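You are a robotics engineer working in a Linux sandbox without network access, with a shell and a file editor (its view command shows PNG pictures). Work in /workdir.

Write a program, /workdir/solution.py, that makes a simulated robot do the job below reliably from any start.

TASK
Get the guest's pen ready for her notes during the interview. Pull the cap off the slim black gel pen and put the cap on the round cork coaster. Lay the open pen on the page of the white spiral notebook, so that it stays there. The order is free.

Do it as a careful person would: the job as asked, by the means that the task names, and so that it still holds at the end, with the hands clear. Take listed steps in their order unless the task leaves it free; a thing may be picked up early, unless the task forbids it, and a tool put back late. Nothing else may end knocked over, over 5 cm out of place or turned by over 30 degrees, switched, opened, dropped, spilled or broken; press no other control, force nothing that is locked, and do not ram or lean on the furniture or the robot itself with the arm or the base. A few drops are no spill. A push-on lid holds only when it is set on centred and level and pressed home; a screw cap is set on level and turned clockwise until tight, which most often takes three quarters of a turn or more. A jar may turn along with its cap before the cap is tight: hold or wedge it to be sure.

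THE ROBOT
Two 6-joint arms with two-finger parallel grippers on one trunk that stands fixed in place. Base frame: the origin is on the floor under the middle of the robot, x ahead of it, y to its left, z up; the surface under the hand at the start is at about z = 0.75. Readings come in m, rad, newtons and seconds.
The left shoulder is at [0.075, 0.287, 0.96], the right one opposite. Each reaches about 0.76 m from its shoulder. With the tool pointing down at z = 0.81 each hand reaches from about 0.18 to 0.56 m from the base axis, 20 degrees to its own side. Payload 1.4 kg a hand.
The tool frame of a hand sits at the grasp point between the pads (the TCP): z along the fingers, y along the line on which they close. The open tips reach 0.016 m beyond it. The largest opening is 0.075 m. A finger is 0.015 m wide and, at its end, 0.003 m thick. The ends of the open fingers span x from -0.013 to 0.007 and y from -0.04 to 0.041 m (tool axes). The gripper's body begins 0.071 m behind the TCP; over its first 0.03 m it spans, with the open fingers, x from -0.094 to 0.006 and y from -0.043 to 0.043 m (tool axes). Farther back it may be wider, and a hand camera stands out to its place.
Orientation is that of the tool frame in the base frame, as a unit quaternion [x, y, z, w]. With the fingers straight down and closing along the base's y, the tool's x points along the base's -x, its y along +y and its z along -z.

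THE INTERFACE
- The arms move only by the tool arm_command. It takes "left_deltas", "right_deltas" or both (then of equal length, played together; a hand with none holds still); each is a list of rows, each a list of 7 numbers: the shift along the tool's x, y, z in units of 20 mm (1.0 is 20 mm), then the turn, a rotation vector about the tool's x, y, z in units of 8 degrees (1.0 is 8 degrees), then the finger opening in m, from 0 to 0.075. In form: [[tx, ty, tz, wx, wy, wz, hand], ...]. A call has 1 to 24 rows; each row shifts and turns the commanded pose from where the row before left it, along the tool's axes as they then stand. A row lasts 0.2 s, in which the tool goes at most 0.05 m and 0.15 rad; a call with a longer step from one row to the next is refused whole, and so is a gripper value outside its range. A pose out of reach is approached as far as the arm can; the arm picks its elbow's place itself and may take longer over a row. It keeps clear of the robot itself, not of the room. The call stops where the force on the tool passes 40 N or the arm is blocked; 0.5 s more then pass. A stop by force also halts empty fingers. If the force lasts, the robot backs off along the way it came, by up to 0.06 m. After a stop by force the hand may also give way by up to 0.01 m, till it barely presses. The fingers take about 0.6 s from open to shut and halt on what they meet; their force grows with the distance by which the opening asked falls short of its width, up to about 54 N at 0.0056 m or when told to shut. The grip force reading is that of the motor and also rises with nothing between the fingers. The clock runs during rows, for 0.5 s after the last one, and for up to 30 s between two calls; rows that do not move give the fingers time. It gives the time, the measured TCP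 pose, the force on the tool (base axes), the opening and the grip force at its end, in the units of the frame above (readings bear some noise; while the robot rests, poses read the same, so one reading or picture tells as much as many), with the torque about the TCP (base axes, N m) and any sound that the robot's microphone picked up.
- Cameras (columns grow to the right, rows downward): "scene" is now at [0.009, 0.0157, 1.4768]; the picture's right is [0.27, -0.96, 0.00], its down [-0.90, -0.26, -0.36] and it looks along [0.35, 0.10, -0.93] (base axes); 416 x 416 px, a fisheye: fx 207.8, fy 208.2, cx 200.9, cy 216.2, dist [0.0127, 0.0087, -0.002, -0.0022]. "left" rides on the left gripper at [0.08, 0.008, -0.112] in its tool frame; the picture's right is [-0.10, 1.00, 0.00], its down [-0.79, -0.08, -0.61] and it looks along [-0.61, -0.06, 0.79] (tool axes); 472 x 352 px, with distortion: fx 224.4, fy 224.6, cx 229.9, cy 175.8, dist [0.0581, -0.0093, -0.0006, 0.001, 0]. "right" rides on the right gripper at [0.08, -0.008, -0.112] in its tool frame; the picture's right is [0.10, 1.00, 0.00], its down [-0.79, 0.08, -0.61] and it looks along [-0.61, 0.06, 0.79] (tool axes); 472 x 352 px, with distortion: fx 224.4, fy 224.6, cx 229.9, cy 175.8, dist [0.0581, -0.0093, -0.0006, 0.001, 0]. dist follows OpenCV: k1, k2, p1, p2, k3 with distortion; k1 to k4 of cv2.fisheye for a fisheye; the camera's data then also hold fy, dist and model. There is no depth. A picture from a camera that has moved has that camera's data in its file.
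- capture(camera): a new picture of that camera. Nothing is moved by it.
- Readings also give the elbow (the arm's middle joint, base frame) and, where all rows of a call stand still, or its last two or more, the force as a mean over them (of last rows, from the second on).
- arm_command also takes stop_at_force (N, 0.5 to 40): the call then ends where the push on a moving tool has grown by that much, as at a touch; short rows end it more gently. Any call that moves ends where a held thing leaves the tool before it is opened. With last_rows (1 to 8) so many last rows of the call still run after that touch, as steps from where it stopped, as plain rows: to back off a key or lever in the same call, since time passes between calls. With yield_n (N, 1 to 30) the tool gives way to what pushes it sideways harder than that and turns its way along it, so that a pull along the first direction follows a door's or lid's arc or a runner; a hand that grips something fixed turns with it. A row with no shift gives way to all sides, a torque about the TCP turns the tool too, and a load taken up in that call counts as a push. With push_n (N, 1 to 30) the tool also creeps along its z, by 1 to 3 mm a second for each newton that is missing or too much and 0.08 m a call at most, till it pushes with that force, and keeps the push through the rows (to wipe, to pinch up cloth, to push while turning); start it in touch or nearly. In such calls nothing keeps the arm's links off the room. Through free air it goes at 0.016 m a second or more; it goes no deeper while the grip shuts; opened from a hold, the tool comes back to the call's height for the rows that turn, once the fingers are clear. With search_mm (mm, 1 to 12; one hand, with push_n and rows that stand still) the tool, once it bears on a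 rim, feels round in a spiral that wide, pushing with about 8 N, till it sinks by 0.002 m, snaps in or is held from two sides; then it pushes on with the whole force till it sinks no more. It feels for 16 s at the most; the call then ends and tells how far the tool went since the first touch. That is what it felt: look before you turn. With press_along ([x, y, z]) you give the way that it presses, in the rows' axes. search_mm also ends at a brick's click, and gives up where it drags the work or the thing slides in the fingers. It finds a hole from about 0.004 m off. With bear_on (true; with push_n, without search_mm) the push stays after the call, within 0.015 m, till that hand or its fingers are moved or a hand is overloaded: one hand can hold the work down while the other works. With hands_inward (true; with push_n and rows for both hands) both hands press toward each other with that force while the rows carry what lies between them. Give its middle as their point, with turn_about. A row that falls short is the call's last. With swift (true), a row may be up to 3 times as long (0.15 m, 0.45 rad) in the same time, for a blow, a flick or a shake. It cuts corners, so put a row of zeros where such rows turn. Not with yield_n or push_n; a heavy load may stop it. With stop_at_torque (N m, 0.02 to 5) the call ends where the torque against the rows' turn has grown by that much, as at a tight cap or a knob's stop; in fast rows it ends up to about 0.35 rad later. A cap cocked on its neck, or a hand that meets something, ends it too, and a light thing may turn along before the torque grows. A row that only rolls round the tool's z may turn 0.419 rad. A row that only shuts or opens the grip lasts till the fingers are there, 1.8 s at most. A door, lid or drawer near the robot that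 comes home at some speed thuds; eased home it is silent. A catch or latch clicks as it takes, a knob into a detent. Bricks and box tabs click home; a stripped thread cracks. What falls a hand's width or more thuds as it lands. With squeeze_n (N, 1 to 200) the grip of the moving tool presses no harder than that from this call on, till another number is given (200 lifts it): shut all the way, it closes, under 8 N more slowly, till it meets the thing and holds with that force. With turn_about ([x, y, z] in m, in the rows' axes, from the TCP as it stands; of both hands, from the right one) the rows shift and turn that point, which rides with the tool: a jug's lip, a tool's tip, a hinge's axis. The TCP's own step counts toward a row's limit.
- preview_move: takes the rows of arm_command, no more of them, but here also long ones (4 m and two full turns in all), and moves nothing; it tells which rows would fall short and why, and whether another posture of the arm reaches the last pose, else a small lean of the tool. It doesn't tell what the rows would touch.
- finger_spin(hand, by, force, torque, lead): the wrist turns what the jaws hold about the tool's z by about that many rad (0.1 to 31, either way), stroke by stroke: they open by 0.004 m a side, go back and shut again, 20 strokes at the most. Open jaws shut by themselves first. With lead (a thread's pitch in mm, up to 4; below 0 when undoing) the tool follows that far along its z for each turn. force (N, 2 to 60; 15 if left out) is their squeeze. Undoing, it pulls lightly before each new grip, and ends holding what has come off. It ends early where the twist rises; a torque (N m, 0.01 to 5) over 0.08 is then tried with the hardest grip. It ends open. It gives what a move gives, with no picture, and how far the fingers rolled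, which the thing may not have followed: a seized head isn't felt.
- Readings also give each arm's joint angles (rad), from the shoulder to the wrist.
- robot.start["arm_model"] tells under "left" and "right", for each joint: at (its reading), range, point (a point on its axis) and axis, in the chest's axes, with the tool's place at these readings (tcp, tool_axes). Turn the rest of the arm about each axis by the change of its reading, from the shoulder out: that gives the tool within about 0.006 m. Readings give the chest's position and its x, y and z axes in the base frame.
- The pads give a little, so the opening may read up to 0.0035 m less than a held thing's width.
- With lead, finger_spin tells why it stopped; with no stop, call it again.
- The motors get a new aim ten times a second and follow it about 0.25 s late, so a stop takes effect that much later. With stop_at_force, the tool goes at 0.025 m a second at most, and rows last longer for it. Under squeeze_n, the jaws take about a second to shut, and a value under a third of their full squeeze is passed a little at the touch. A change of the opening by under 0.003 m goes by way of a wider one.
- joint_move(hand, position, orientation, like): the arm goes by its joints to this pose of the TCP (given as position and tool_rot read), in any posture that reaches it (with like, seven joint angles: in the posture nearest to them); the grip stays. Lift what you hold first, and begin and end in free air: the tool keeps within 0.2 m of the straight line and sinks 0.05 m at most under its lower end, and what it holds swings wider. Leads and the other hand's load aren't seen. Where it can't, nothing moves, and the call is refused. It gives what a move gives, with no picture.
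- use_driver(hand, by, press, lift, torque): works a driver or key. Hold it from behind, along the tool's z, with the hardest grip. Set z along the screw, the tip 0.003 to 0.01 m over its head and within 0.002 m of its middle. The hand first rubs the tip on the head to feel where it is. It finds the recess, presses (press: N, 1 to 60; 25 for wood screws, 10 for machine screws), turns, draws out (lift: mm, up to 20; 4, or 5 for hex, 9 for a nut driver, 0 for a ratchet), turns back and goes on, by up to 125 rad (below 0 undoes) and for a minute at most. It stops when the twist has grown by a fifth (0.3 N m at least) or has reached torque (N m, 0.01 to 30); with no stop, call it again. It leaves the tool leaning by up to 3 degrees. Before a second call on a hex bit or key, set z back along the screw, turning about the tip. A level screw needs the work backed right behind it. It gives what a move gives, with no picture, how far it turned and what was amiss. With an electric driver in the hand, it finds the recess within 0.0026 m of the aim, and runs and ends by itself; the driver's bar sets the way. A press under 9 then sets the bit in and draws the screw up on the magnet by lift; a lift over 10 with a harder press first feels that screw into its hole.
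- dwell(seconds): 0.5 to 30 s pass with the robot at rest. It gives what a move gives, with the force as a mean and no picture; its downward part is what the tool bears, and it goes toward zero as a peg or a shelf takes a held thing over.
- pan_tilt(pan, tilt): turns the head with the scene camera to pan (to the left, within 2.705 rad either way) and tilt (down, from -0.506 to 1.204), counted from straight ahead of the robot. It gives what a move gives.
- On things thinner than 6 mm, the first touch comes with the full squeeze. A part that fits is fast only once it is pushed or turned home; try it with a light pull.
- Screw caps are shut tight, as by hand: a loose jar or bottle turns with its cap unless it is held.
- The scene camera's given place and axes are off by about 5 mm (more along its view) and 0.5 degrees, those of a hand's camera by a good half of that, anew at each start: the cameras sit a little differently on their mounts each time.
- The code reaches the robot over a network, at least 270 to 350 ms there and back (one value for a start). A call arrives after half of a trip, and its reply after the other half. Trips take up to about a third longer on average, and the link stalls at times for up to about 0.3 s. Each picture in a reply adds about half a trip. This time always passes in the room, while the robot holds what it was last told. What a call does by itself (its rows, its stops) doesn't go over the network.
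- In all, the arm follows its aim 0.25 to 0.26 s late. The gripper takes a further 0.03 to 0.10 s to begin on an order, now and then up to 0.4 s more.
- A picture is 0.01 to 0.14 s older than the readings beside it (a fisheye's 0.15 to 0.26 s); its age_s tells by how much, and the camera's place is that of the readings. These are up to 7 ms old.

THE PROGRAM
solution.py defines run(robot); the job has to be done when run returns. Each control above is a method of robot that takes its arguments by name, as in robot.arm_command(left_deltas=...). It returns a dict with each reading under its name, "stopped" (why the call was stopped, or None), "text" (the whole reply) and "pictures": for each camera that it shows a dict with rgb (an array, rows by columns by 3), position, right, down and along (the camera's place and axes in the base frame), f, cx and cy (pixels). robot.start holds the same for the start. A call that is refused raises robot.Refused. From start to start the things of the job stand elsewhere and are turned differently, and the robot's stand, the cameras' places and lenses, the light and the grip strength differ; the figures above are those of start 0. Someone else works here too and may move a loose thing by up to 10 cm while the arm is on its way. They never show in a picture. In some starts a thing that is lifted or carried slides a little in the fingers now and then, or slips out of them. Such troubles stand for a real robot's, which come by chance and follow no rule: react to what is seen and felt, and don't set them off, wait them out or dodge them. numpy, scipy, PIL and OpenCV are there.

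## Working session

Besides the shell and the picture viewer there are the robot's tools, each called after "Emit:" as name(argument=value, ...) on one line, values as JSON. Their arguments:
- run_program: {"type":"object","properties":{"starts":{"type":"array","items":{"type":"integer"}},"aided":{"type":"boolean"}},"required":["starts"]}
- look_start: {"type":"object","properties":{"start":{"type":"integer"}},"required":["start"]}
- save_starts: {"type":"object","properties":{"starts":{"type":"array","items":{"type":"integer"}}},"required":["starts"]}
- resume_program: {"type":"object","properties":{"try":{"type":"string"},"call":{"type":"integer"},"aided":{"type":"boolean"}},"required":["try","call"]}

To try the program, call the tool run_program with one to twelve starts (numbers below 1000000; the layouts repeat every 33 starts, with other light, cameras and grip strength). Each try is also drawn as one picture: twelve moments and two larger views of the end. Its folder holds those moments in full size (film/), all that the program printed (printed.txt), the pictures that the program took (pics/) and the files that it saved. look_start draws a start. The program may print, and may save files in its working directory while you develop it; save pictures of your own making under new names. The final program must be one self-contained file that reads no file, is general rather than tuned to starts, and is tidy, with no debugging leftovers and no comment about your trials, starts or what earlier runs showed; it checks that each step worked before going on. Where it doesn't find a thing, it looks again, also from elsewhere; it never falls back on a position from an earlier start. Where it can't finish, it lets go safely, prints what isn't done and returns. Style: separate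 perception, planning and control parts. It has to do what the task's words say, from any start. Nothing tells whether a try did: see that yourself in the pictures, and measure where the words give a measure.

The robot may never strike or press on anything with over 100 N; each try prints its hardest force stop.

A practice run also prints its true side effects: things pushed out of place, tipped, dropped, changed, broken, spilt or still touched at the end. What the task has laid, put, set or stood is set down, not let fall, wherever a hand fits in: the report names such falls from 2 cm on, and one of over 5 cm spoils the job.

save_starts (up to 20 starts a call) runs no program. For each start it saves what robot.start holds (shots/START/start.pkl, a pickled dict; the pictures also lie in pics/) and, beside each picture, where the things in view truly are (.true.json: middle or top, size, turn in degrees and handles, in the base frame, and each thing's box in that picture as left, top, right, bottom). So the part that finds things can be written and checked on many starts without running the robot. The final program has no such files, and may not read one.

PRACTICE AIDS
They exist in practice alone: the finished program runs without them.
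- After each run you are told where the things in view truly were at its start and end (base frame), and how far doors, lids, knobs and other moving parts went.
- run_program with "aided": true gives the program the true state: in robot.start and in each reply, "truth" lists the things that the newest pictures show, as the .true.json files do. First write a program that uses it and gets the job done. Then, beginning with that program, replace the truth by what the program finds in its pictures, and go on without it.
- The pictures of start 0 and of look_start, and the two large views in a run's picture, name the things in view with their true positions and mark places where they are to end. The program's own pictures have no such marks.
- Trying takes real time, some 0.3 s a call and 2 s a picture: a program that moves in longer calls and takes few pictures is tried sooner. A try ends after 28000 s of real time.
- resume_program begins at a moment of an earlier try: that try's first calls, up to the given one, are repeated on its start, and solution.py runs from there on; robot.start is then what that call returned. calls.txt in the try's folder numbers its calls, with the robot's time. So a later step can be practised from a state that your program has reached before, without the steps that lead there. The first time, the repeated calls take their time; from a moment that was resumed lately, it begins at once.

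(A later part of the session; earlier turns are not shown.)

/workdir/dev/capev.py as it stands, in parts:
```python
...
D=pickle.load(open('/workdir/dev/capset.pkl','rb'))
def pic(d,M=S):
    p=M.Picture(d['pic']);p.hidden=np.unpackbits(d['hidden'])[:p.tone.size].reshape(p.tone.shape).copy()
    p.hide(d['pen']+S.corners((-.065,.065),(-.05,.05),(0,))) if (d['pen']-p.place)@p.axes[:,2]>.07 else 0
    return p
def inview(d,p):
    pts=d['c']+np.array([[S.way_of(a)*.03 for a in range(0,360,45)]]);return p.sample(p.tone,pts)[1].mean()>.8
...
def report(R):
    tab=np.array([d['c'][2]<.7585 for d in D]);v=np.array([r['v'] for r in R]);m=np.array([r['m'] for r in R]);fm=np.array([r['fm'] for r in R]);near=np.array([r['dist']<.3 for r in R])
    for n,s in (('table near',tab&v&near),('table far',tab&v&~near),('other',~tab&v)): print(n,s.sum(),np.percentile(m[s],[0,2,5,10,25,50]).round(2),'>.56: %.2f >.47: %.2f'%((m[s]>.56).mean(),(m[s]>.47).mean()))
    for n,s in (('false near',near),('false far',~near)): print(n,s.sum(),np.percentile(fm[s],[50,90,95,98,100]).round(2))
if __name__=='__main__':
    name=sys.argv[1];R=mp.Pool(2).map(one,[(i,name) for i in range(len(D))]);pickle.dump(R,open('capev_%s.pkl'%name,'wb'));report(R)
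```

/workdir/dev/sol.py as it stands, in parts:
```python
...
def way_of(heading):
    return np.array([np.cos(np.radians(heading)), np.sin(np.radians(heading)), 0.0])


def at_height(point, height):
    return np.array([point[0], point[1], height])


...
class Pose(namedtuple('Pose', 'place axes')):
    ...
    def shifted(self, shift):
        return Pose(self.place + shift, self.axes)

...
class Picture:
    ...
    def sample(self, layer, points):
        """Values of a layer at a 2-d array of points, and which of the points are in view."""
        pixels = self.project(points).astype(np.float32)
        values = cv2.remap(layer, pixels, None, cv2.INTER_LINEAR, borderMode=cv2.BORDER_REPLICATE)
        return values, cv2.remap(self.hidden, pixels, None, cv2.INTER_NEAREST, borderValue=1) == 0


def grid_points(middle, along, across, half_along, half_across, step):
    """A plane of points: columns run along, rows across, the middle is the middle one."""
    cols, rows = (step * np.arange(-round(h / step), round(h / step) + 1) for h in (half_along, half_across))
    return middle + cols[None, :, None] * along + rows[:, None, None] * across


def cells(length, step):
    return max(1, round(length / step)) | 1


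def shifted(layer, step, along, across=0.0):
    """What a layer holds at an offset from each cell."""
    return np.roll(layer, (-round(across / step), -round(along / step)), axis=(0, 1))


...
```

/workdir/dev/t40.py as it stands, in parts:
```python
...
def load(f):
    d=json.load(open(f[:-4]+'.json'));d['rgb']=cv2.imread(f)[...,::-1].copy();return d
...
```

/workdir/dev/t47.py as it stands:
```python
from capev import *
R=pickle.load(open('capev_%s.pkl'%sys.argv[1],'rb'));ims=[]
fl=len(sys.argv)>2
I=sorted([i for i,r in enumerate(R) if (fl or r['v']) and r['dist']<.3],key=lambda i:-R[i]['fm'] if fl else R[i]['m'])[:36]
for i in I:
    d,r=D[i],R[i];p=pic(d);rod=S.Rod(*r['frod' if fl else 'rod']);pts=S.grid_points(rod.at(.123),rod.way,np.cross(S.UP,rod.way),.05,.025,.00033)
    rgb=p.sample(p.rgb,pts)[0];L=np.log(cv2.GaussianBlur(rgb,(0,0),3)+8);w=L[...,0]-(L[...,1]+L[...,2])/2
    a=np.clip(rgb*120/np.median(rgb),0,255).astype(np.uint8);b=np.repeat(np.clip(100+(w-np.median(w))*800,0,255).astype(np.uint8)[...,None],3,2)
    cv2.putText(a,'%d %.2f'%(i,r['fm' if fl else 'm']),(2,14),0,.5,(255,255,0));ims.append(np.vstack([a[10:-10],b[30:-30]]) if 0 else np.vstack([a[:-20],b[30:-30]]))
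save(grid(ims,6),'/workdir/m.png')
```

```bash
cd /workdir/dev; cat > capfit.py <<'E'
from capev import *
from sol import cells,shifted
def feats(tone,warm,seen,step=.001):
    half=.021;F={}
    fine = cv2.blur(tone, (cells(0.007, step), 1))
    seen = cv2.erode(seen.astype(np.uint8), np.ones((cells(0.005, step),) * 2))
    rims = []
    for side in (1, -1):
        outer, inner = (shifted(fine, step, 0, side * off) - fine for off in (0.006, -0.004))
        outer, inner = np.tanh(outer / 0.12), np.tanh((inner + 0.8 * np.maximum(outer - 0.35, 0)) / 0.12)
        rim = cv2.dilate(0.3 * outer + 0.7 * np.minimum(outer, inner), np.ones((cells(0.003, step), 1)))
        rims.append(shifted(rim * seen, step, 0, side * 0.005))
    both = np.minimum(*rims);L=lambda x:cv2.blur(x,(cells(2*half,step),1))
    beyond = cv2.blur(np.maximum(both, 0), (cells(0.015, step), 1))
    F['both']=L(both)
    F['overrun'] = np.maximum(*(shifted(beyond, step, side * (half + 0.016)) for side in (1, -1)))
    band = cv2.blur(tone, (cells(0.003, step), cells(0.011, step)))
    F['ends'] = sum(shifted(cv2.dilate(np.tanh((shifted(band, step, side * 0.007) - band) / 0.2),np.ones((1, cells(0.007, step)))), step, side * (half - 0.002)) for side in (1, -1))
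    F['pale'] = L(np.maximum(band - np.percentile(tone[::4, ::4], 35) - 0.25, 0))
    border = cv2.blur(shifted(tone, step, 0, 0.011) - shifted(tone, step, 0, -0.011), (cells(0.06, step), 1))
    F['border']=np.maximum(np.abs(border) - 0.35, 0)
    F['rimmax']=L(np.maximum(*rims))
    w=cv2.blur(warm,(cells(.009,step),)*2)
    fl=[np.tanh((w-shifted(w,step,0,s*.014))/.04)*seen for s in (1,-1)]
    F['wmin']=L(np.minimum(*fl));F['wminpos']=L(np.maximum(np.minimum(*fl),0));F['wmax']=L(np.maximum(*fl));F['wmaxpos']=L(np.maximum(np.maximum(*fl),0))
    wl=cv2.blur(w,(cells(.025,step),1));we=[np.tanh((wl-shifted(w,step,s*(half+.012)))/.04)*seen for s in (1,-1)]
    F['wends']=np.maximum(we[0],0)+np.maximum(we[1],0)
    F['cork']=L(np.tanh(np.maximum(np.minimum(*[shifted(w,step,0,s*.014)-w for s in (1,-1)])-.08,0)/.08))
    # lengthwise edges
    g=np.tanh(np.abs(shifted(fine,step,0,.001)-shifted(fine,step,0,-.001))/.25)
    g=cv2.dilate(g*seen,np.ones((cells(.019,step),1)));F['edge']=L(g)
    gb=cv2.blur(g,(cells(.011,step),1));F['edgeover']=np.maximum(*(shifted(gb,step,s*(half+.018)) for s in (1,-1)));F['edgeover2']=sum(shifted(gb,step,s*(half+.018)) for s in (1,-1))
    F['unseen']=1-cv2.blur(seen.astype(np.float32),(cells(.08,step),cells(.011,step)))
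    F['unseenin']=1-L(seen.astype(np.float32))
    return F
def cands(a):
    i,Wt=a;d=D[i];p=pic(d);c=S.at_height(d['c'],max(d['c'][2],.756));dist=np.linalg.norm(c-p.place);reach=.14
    L=np.log(p.rgb+8);lay=np.dstack([p.tone,L[...,0]-L[...,1]]);pos=[];neg=[];rr=.02+.08*dist
    for ang in range(-90,90,5):
        al=S.way_of(ang);pts=S.grid_points(c,al,np.cross(S.UP,al),reach+.051,reach+.015,.001);v,seen=p.sample(lay,pts)
        F=feats(np.ascontiguousarray(v[...,0]),np.ascontiguousarray(v[...,1]),seen);ev=sum(w*F[k] for k,w in Wt.items());r=np.linalg.norm(pts-c,axis=2)
        def top(mask):
            cell=np.unravel_index(np.where(mask,ev,-9).argmax(),ev.shape);return ev[cell],pts[cell].copy(),ang,{k:float(f[cell]) for k,f in F.items()}
        pos.append(top(r<rr));neg.append(top((r<reach)&(r>rr+.01)))
    best=max(pos,key=lambda x:x[0]);N=[]
    for n in sorted(neg,key=lambda x:-x[0]):
        if np.linalg.norm(n[1]-best[1])>.035 and all(np.linalg.norm(n[1]-m[1])>.02 for m in N) and len(N)<5: N.append(n)
    return dict(pos=best,neg=N,v=inview(d,p),dist=dist)
def mine(Wt,name):
    C=mp.Pool(2).map(cands,[(i,Wt) for i in range(len(D))]);pickle.dump(C,open('cand_%s.pkl'%name,'wb'))
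    rod=lambda x:(x[1]-.123*S.way_of(x[2]),S.way_of(x[2]))
    R=[dict(m=c['pos'][0],fm=c['neg'][0][0],rod=rod(c['pos']),frod=rod(c['neg'][0]),v=c['v'],dist=c['dist']) for c in C];pickle.dump(R,open('capev_%s.pkl'%name,'wb'));report(R)
if __name__=='__main__': mine(eval(sys.argv[2]),sys.argv[1])
E
time python capfit.py a "dict(both=.6,pale=-.4,ends=.08,overrun=-.4,border=-.5,wminpos=.4,wends=.1,edgeover=-.3,edge=.2,cork=.3)"
```

```text
table near 217 [0.19 0.31 0.38 0.52 0.7  0.86] >.56: 0.87 >.47: 0.93
table far 28 [0.24 0.29 0.35 0.41 0.73 0.91] >.56: 0.86 >.47: 0.86
other 65 [0.25 0.54 0.6  0.64 0.85 0.92] >.56: 0.95 >.47: 0.98
false near 299 [0.34 0.52 0.62 0.76 0.84]
false far 54 [0.26 0.47 0.51 0.52 0.59]
real	1m40.816s
user	3m13.135s
sys	0m3.304s
```

```bash
cd /workdir/dev; cat > capreg.py <<'E'
import pickle,sys,numpy as np
from scipy.optimize import minimize
Cs=[pickle.load(open('cand_%s.pkl'%n,'rb')) for n in sys.argv[1].split(',')]
K=list(Cs[-1][0]['pos'][3]) if len(sys.argv)<3 else sys.argv[2].split(',')
def fit(K):
    P=np.array([[c['pos'][3][k] for k in K] for c in Cs[-1] if c['v']]);N=np.array([[n[3][k] for k in K] for C in Cs for c in C if c['v'] for n in c['neg']])
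    def loss(x):
        f=lambda z:-np.log(.01+.99/(1+np.exp(-z)))
        return f(P@x[1:]+x[0]).sum()+f(-(N@x[1:]+x[0])).sum()/len(Cs)+.05*(x[1:]**2).sum()
    r=minimize(loss,np.zeros(len(K)+1));return r.fun,r.x,(P@r.x[1:]+r.x[0]<0).sum(),(N@r.x[1:]+r.x[0]>0).sum()
while len(K)>3:
    l,x,a,b=fit(K);print('%.1f fn %d fp %d'%(l,a,b),round(x[0],1),dict(zip(K,x[1:].round(1).tolist())))
    K=min(([k for k in K if k!=j] for j in K),key=lambda K:fit(K)[0])
E
python capreg.py a; python t47.py a f
```

```text
93.0 fn 19 fp 8 -13.2 {'both': 4.2, 'overrun': 1.9, 'ends': 4.9, 'pale': -7.6, 'border': -8.2, 'rimmax': 1.4, 'wmin': 5.8, 'wminpos': -0.9, 'wmax': -2.5, 'wmaxpos': -1.7, 'wends': 2.4, 'cork': 2.5, 'edge': 5.3, 'edgeover': 0.6, 'edgeover2': -1.3, 'unseen': -4.7, 'unseenin': -0.4}
93.0 fn 19 fp 8 -13.2 {'both': 4.2, 'overrun': 1.8, 'ends': 4.9, 'pale': -7.6, 'border': -8.2, 'rimmax': 1.4, 'wmin': 5.8, 'wminpos': -0.9, 'wmax': -2.5, 'wmaxpos': -1.7, 'wends': 2.4, 'cork': 2.5, 'edge': 5.3, 'edgeover': 0.6, 'edgeover2': -1.3, 'unseen': -4.9}
93.1 fn 19 fp 8 -13.2 {'both': 4.2, 'overrun': 1.8, 'ends': 4.9, 'pale': -7.6, 'border': -8.2, 'rimmax': 1.4, 'wmin': 5.8, 'wminpos': -0.9, 'wmax': -2.4, 'wmaxpos': -1.6, 'wends': 2.3, 'cork': 2.5, 'edge': 5.3, 'edgeover2': -1.0, 'unseen': -4.7}
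93.2 fn 19 fp 8 -13.4 {'both': 4.3, 'overrun': 1.9, 'ends': 5.0, 'pale': -7.5, 'border': -8.3, 'rimmax': 1.5, 'wmin': 5.4, 'wmax': -2.2, 'wmaxpos': -2.0, 'wends': 2.3, 'cork': 2.4, 'edge': 5.2, 'edgeover2': -0.9, 'unseen': -4.6}
93.4 fn 19 fp 8 -13.4 {'both': 4.4, 'ends': 5.0, 'pale': -7.5, 'border': -8.4, 'rimmax': 1.5, 'wmin': 5.4, 'wmax': -2.2, 'wmaxpos': -2.0, 'wends': 2.3, 'cork': 2.4, 'edge': 5.2, 'edgeover2': -0.9, 'unseen': -4.7}
93.8 fn 19 fp 8 -13.0 {'both': 4.7, 'ends': 4.9, 'pale': -7.5, 'border': -8.4, 'wmin': 5.3, 'wmax': -2.2, 'wmaxpos': -1.9, 'wends': 2.3, 'cork': 2.5, 'edge': 6.1, 'edgeover2': -0.9, 'unseen': -4.8}
94.3 fn 19 fp 8 -13.2 {'both': 4.7, 'ends': 5.0, 'pale': -7.3, 'border': -8.4, 'wmin': 5.4, 'wmax': -3.5, 'wends': 2.2, 'cork': 1.6, 'edge': 5.8, 'edgeover2': -0.9, 'unseen': -4.6}
94.7 fn 19 fp 8 -13.3 {'both': 4.8, 'ends': 5.1, 'pale': -7.4, 'border': -8.5, 'wmin': 5.4, 'wmax': -3.8, 'wends': 2.3, 'edge': 5.9, 'edgeover2': -0.8, 'unseen': -4.6}
95.6 fn 18 fp 8 -14.0 {'both': 4.6, 'ends': 5.4, 'pale': -7.6, 'border': -8.2, 'wmin': 5.4, 'wmax': -3.5, 'wends': 2.4, 'edge': 5.2, 'unseen': -4.4}
100.5 fn 19 fp 9 -14.9 {'both': 5.0, 'ends': 5.4, 'pale': -8.0, 'border': -8.6, 'wmin': 5.4, 'wmax': -3.5, 'wends': 2.5, 'edge': 5.7}
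112.6 fn 21 fp 12 -17.2 {'both': 4.9, 'ends': 5.9, 'border': -8.1, 'wmin': 5.3, 'wmax': -3.1, 'wends': 2.2, 'edge': 7.3}
122.2 fn 22 fp 12 -18.0 {'both': 5.6, 'ends': 6.6, 'border': -9.8, 'wmin': 4.6, 'wends': 1.1, 'edge': 6.7}
127.6 fn 22 fp 15 -16.3 {'both': 4.8, 'ends': 6.2, 'border': -9.5, 'wmin': 5.2, 'edge': 7.3}
159.2 fn 30 fp 21 -19.2 {'ends': 6.9, 'border': -7.9, 'wmin': 5.3, 'edge': 11.6}
```

View /workdir/m.png

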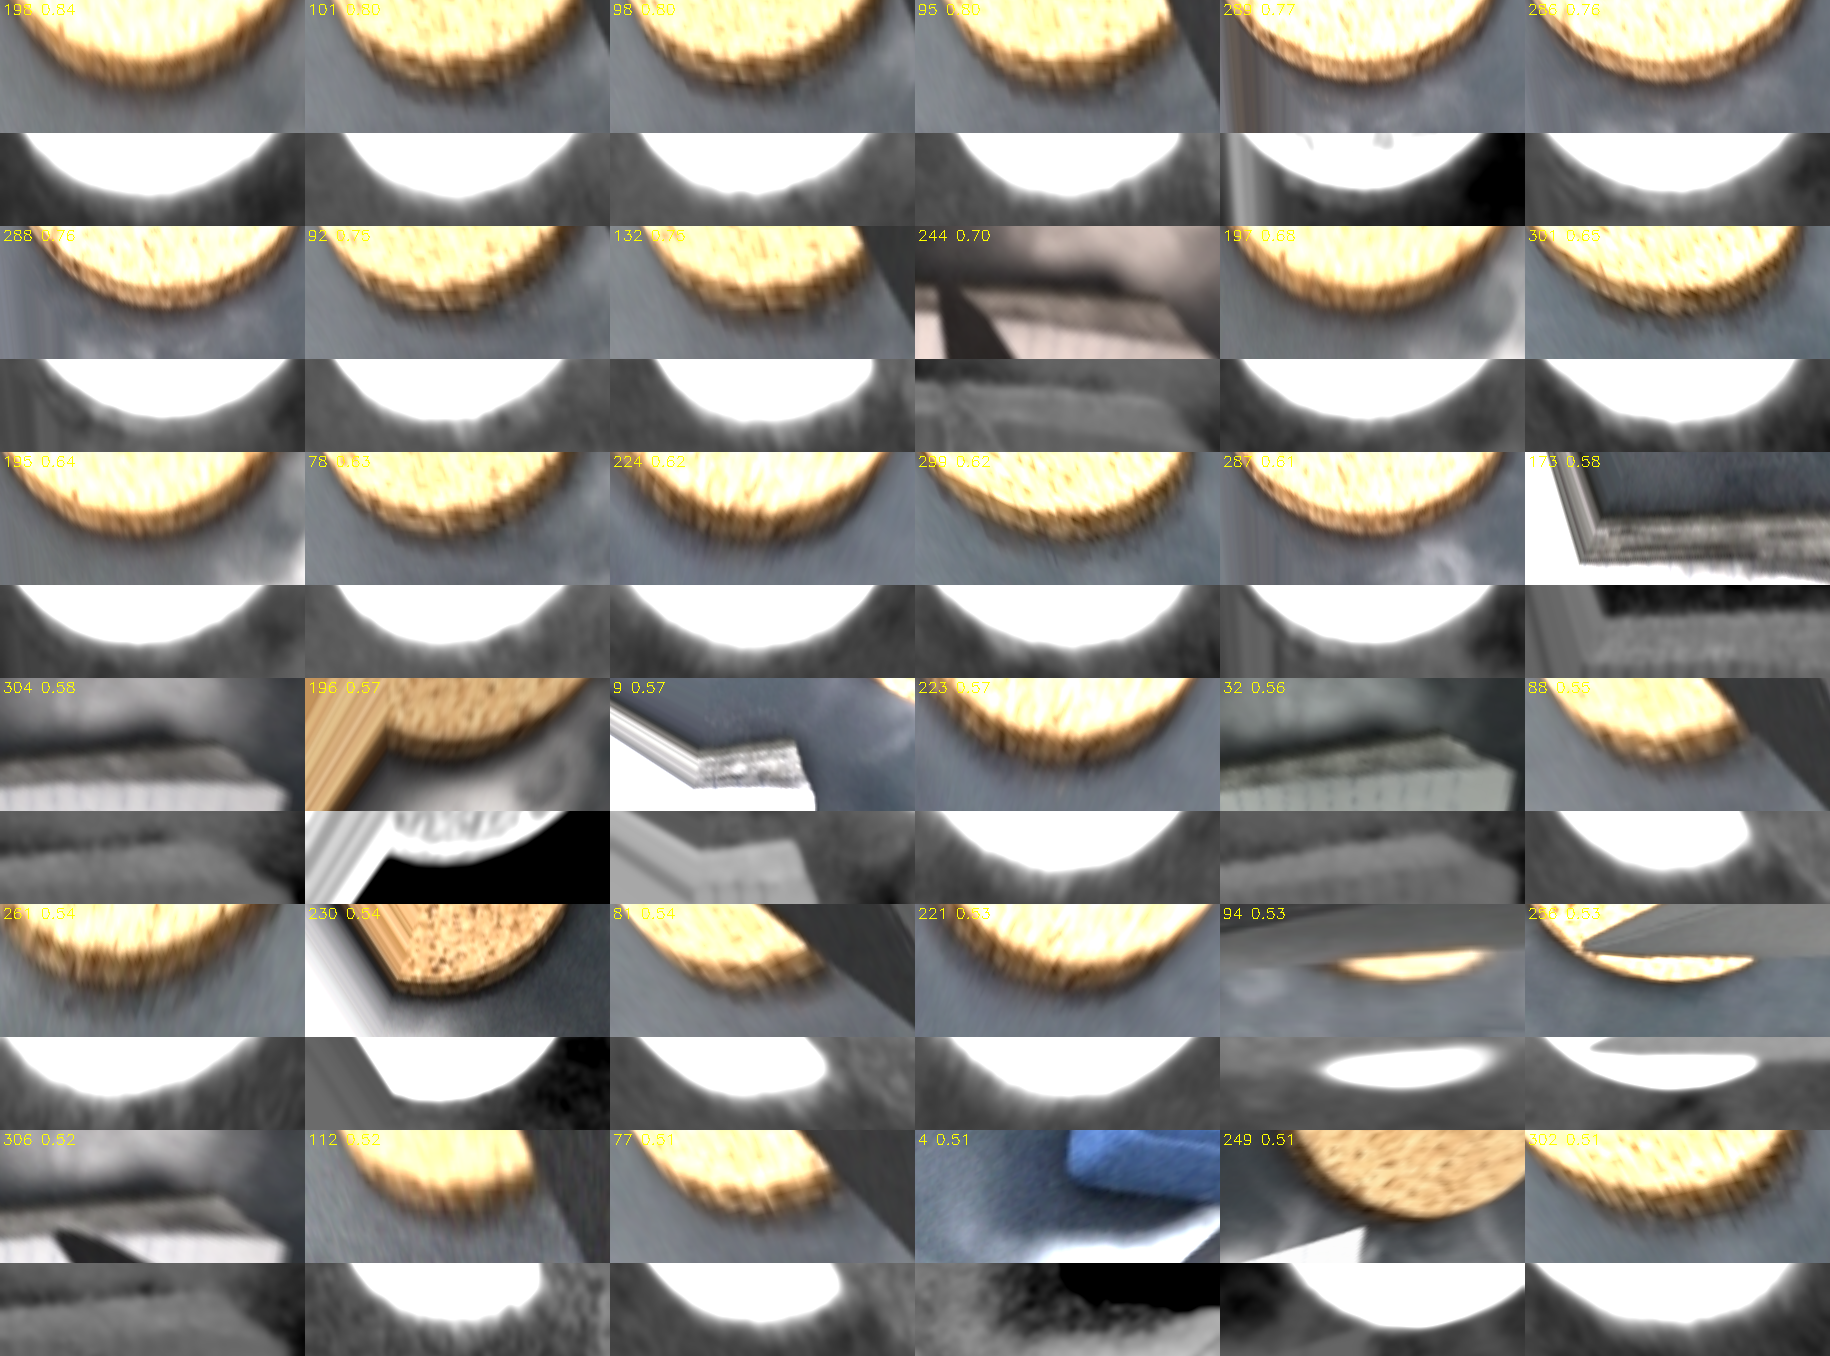

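```bash
cd /workdir/dev; python - <<'E'
s=open('capfit.py').read()
s=s.replace("L=np.log(p.rgb+8);lay=np.dstack([p.tone,L[...,0]-L[...,1]]);","L=np.log(cv2.GaussianBlur(p.rgb,(0,0),1.)+8);w=L[...,0]-L[...,1];hid=np.unpackbits(d['hidden'])[:p.tone.size].reshape(p.tone.shape)>0;lay=np.dstack([p.tone,-np.minimum(np.abs(w-np.median(w[hid])),.15)]);")
s=s.replace("    F['cork']=L(np.tanh(np.maximum(np.minimum(*[shifted(w,step,0,s*.014)-w for s in (1,-1)])-.08,0)/.08))\n","    F['tint']=-10*L(w);F['wends2']=we[0]+we[1];F['wendsmin']=np.minimum(*we)\n")
open('capfit.py','w').write(s)
E
python capfit.py b "dict(both=.4,pale=-.5,ends=.2,border=-.5,wmin=.4,wends=.1,edge=.3,unseen=-.3,tint=-.2,edgeover=-.1)"; python capreg.py b; python t47.py b
```

```text
table near 217 [0.38 0.53 0.65 0.75 0.85 1.01] >.56: 0.97 >.47: 1.00
table far 28 [0.36 0.49 0.62 0.64 0.9  1.05] >.56: 0.96 >.47: 0.96
other 65 [0.57 0.63 0.77 1.01 1.13 1.37] >.56: 1.00 >.47: 1.00
false near 299 [0.45 0.6  0.64 0.69 0.78]
false far 54 [0.38 0.53 0.57 0.63 0.7 ]
56.6 fn 9 fp 4 -19.3 {'both': 4.7, 'overrun': -1.0, 'ends': 6.4, 'pale': -4.8, 'border': -5.8, 'rimmax': 3.4, 'wmin': 4.2, 'wminpos': 3.8, 'wmax': -0.6, 'wmaxpos': -1.5, 'wends': -0.4, 'tint': -3.9, 'wends2': 2.5, 'wendsmin': 2.7, 'edge': 6.2, 'edgeover': 1.1, 'edgeover2': -1.9, 'unseen': -2.8, 'unseenin': -1.0}
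56.7 fn 9 fp 4 -19.4 {'both': 4.7, 'overrun': -1.0, 'ends': 6.4, 'pale': -4.8, 'border': -5.7, 'rimmax': 3.4, 'wmin': 4.2, 'wminpos': 3.7, 'wmax': -0.6, 'wmaxpos': -1.5, 'tint': -4.0, 'wends2': 2.2, 'wendsmin': 2.7, 'edge': 6.2, 'edgeover': 1.1, 'edgeover2': -1.9, 'unseen': -2.8, 'unseenin': -1.0}
56.7 fn 9 fp 4 -19.4 {'both': 4.7, 'overrun': -1.0, 'ends': 6.4, 'pale': -4.8, 'border': -5.8, 'rimmax': 3.4, 'wmin': 4.1, 'wminpos': 3.7, 'wmaxpos': -2.1, 'tint': -4.0, 'wends2': 2.1, 'wendsmin': 2.8, 'edge': 6.2, 'edgeover': 1.0, 'edgeover2': -1.8, 'unseen': -2.8, 'unseenin': -1.0}
56.8 fn 9 fp 4 -19.4 {'both': 4.7, 'overrun': -1.0, 'ends': 6.4, 'pale': -4.8, 'border': -5.7, 'rimmax': 3.5, 'wmin': 4.1, 'wminpos': 3.7, 'wmaxpos': -2.0, 'tint': -4.0, 'wends2': 2.1, 'wendsmin': 2.7, 'edge': 6.2, 'edgeover': 1.0, 'edgeover2': -1.9, 'unseen': -3.2}
56.9 fn 9 fp 4 -19.6 {'both': 4.6, 'ends': 6.4, 'pale': -4.8, 'border': -5.8, 'rimmax': 3.4, 'wmin': 4.0, 'wminpos': 3.8, 'wmaxpos': -2.0, 'tint': -4.0, 'wends2': 2.2, 'wendsmin': 2.7, 'edge': 6.3, 'edgeover': 1.0, 'edgeover2': -1.9, 'unseen': -3.2}
57.0 fn 9 fp 3 -19.5 {'both': 4.7, 'ends': 6.4, 'pale': -4.8, 'border': -5.8, 'rimmax': 3.3, 'wmin': 4.0, 'wminpos': 3.7, 'wmaxpos': -1.9, 'tint': -4.1, 'wends2': 2.2, 'wendsmin': 2.6, 'edge': 6.3, 'edgeover2': -1.3, 'unseen': -3.0}
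58.3 fn 10 fp 4 -18.9 {'both': 4.6, 'ends': 6.3, 'pale': -5.0, 'border': -5.9, 'rimmax': 3.2, 'wmin': 6.3, 'wmaxpos': -1.9, 'tint': -3.4, 'wends2': 2.2, 'wendsmin': 2.5, 'edge': 6.4, 'edgeover2': -1.3, 'unseen': -3.2}
59.7 fn 11 fp 4 -20.9 {'both': 4.2, 'ends': 6.7, 'pale': -4.9, 'border': -5.9, 'rimmax': 3.6, 'wmin': 6.6, 'wmaxpos': -1.4, 'tint': -2.9, 'wends2': 2.5, 'wendsmin': 2.4, 'edge': 5.9, 'unseen': -2.6}
60.7 fn 12 fp 4 -21.5 {'both': 4.5, 'ends': 6.9, 'pale': -4.7, 'border': -6.4, 'rimmax': 3.3, 'wmin': 5.9, 'tint': -3.1, 'wends2': 2.6, 'wendsmin': 2.3, 'edge': 5.7, 'unseen': -2.4}
61.7 fn 10 fp 4 -22.3 {'both': 4.5, 'ends': 7.1, 'pale': -4.4, 'border': -6.4, 'rimmax': 3.6, 'wmin': 6.0, 'tint': -3.4, 'wends2': 2.6, 'wendsmin': 2.3, 'edge': 5.8}
63.1 fn 12 fp 4 -23.3 {'both': 4.7, 'ends': 7.2, 'border': -6.4, 'rimmax': 4.1, 'wmin': 6.3, 'tint': -3.2, 'wends2': 2.6, 'wendsmin': 2.4, 'edge': 5.8}
64.8 fn 12 fp 4 -25.0 {'both': 5.0, 'ends': 7.6, 'border': -6.4, 'rimmax': 4.2, 'wmin': 6.0, 'wends2': 2.9, 'wendsmin': 2.4, 'edge': 5.9}
66.6 fn 10 fp 3 -25.9 {'both': 5.1, 'ends': 7.6, 'border': -6.3, 'rimmax': 4.3, 'wmin': 6.0, 'wends2': 4.4, 'edge': 5.8}
69.9 fn 13 fp 3 -23.8 {'both': 5.6, 'ends': 7.2, 'border': -6.2, 'wmin': 6.1, 'wends2': 4.1, 'edge': 8.2}
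77.1 fn 15 fp 4 -26.5 {'both': 5.4, 'ends': 8.3, 'wmin': 6.7, 'wends2': 4.6, 'edge': 8.2}
99.8 fn 21 fp 8 -19.2 {'both': 7.7, 'ends': 7.7, 'wmin': 7.0, 'wends2': 4.0}
```

View /workdir/m.png

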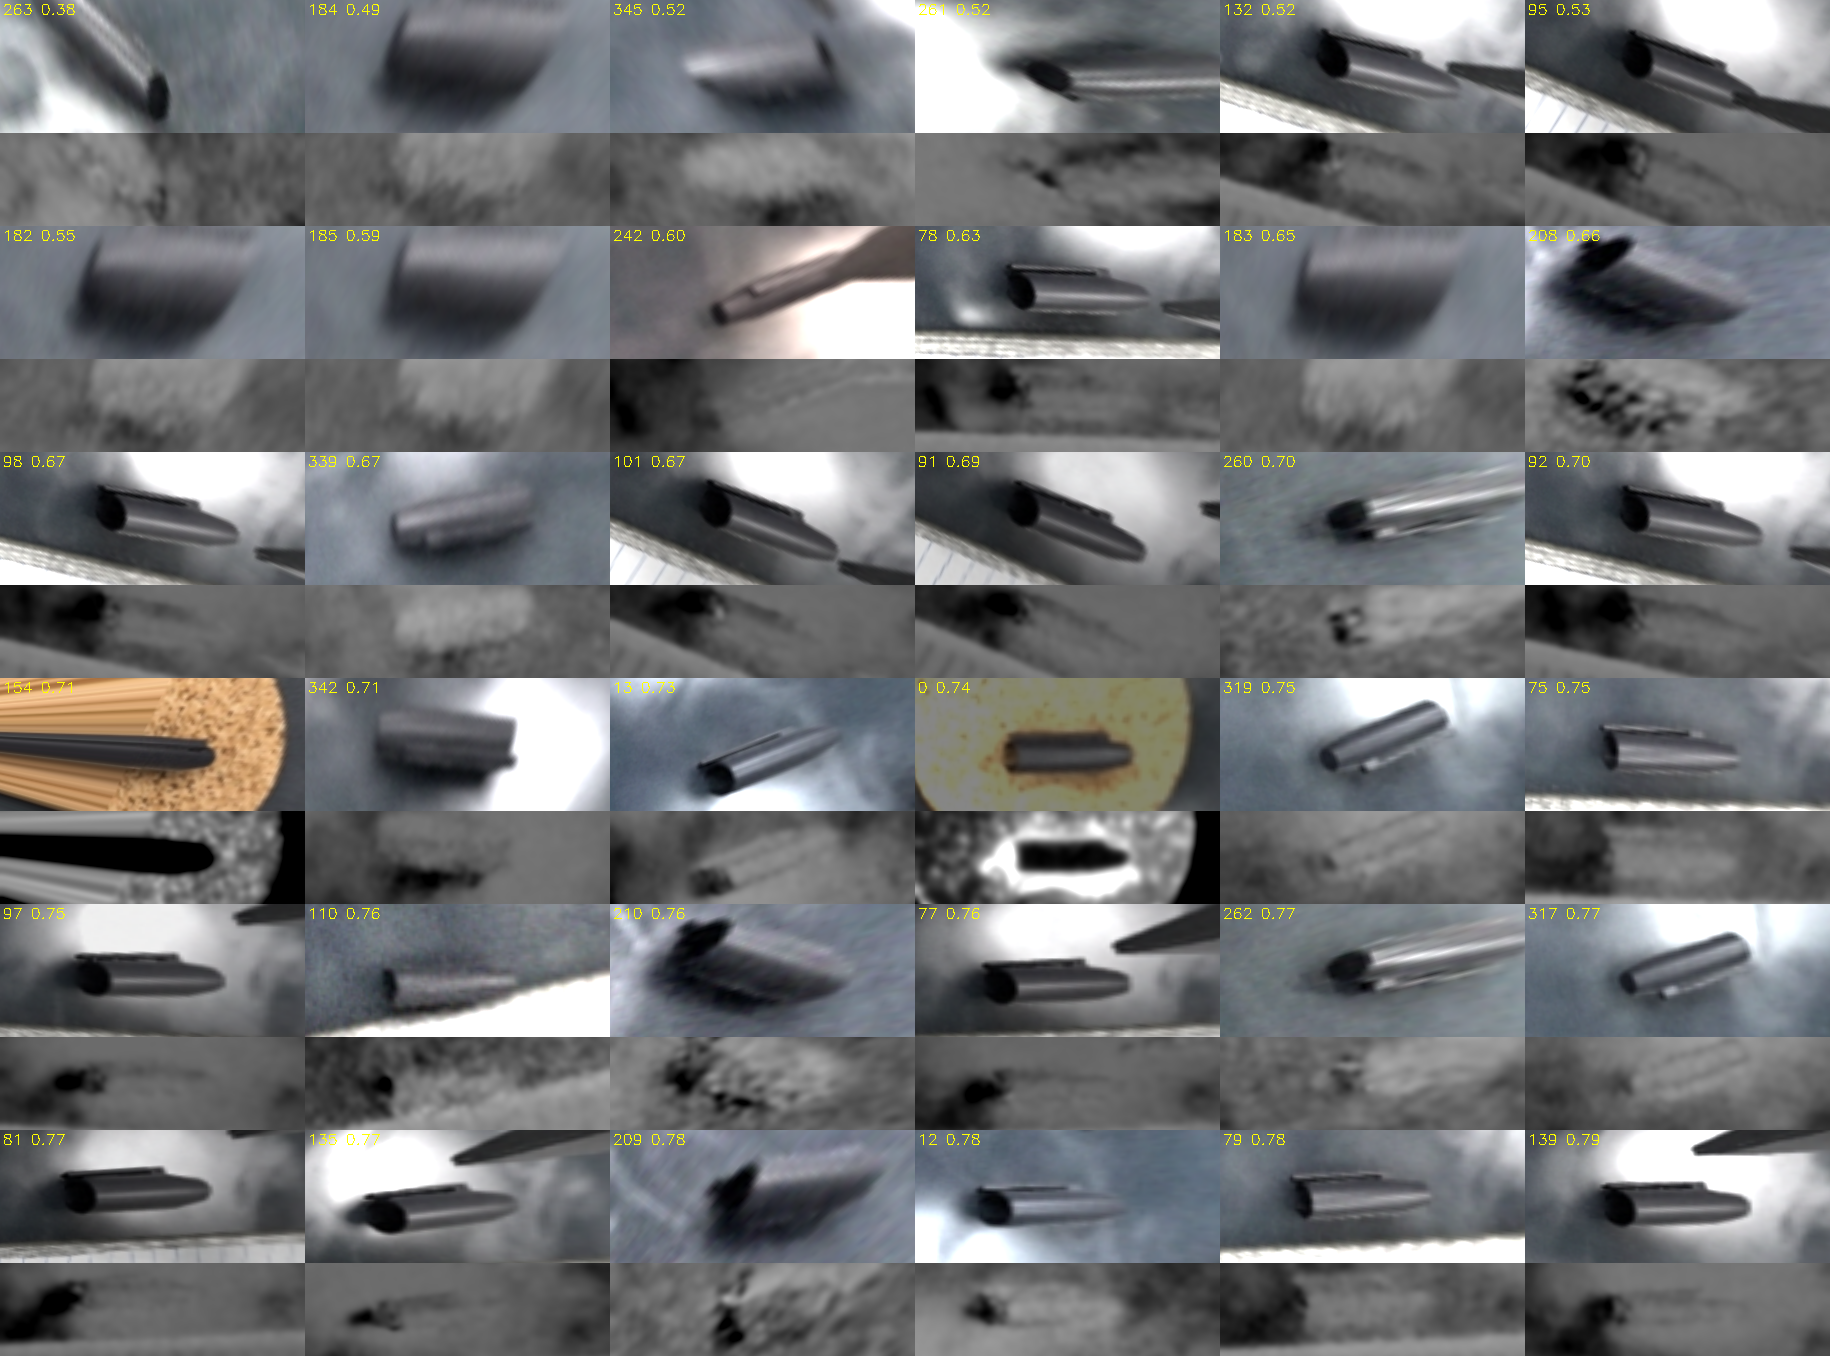

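```bash
cd /workdir/dev; python capfit.py c "dict(both=.15,rimmax=.12,ends=.23,pale=-.16,border=-.2,wmin=.2,tint=-.1,wends2=.13,edge=.19)"; python - <<'E'
import pickle
for n in 'bc':
    C=pickle.load(open('cand_%s.pkl'%n,'rb'))
    for c in C:
        for x in [c['pos']]+c['neg']: x[3]['rims']=x[3]['both']+x[3]['rimmax']
    pickle.dump(C,open('cand_%s.pkl'%n,'wb'))
E
python capreg.py b,c rims,ends,pale,border,wmin,tint,wends2,edge,edgeover2,unseen,overrun,both; python t47.py c f
```

```text
57.3 fn 11 fp 6 -22.5 {'rims': 5.2, 'ends': 6.7, 'pale': -5.0, 'border': -6.2, 'wmin': 5.2, 'tint': -4.3, 'wends2': 4.0, 'edge': 5.3, 'edgeover2': -1.3, 'unseen': -3.3, 'overrun': -0.2, 'both': -0.7}
57.3 fn 11 fp 6 -22.5 {'rims': 5.2, 'ends': 6.7, 'pale': -5.0, 'border': -6.2, 'wmin': 5.3, 'tint': -4.3, 'wends2': 4.0, 'edge': 5.3, 'edgeover2': -1.3, 'unseen': -3.3, 'both': -0.6}
57.4 fn 11 fp 6 -22.2 {'rims': 4.7, 'ends': 6.7, 'pale': -5.1, 'border': -6.3, 'wmin': 5.3, 'tint': -4.3, 'wends2': 4.0, 'edge': 5.5, 'edgeover2': -1.3, 'unseen': -3.3}
59.2 fn 11 fp 5 -23.2 {'rims': 4.5, 'ends': 6.9, 'pale': -5.0, 'border': -6.3, 'wmin': 6.0, 'tint': -4.1, 'wends2': 4.0, 'edge': 5.2, 'unseen': -2.7}
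60.6 fn 8 fp 6 -24.4 {'rims': 4.7, 'ends': 7.1, 'pale': -4.5, 'border': -6.5, 'wmin': 6.0, 'tint': -4.5, 'wends2': 4.2, 'edge': 5.5}
62.2 fn 8 fp 6 -25.7 {'rims': 5.0, 'ends': 7.4, 'border': -6.5, 'wmin': 6.3, 'tint': -4.3, 'wends2': 4.3, 'edge': 5.7}
65.1 fn 12 fp 8 -27.6 {'rims': 5.3, 'ends': 7.7, 'border': -6.8, 'wmin': 6.2, 'wends2': 4.4, 'edge': 6.0}
72.0 fn 14 fp 13 -23.1 {'rims': 6.8, 'ends': 7.3, 'border': -6.9, 'wmin': 6.7, 'wends2': 3.9}
83.8 fn 17 fp 18 -26.0 {'rims': 6.4, 'ends': 8.5, 'wmin': 6.9, 'wends2': 4.4}Traceback (most recent call last):
  File "/workdir/dev/capfit.py", line 53, in <module>
    if __name__=='__main__': mine(eval(sys.argv[2]),sys.argv[1])
                             ~~~~^^^^^^^^^^^^^^^^^^^^^^^^^^^^^^^
  File "/workdir/dev/capfit.py", line 52, in mine
    R=[dict(m=c['pos'][0],fm=c['neg'][0][0],rod=rod(c['pos']),frod=rod(c['neg'][0]),v=c['v'],dist=c['dist']) for c in C];pickle.dump(R,open('capev_%s.pkl'%name,'wb'));report(R)
                             ~~~~~~~~^^^
IndexError: list index out of range
Traceback (most recent call last):
  File "/workdir/dev/t47.py", line 2, in <module>
    R=pickle.load(open('capev_%s.pkl'%sys.argv[1],'rb'));ims=[]
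                  ~~~~^^^^^^^^^^^^^^^^^^^^^^^^^^^^^^^^^
FileNotFoundError: [Errno 2] No such file or directory: 'capev_c.pkl'
```

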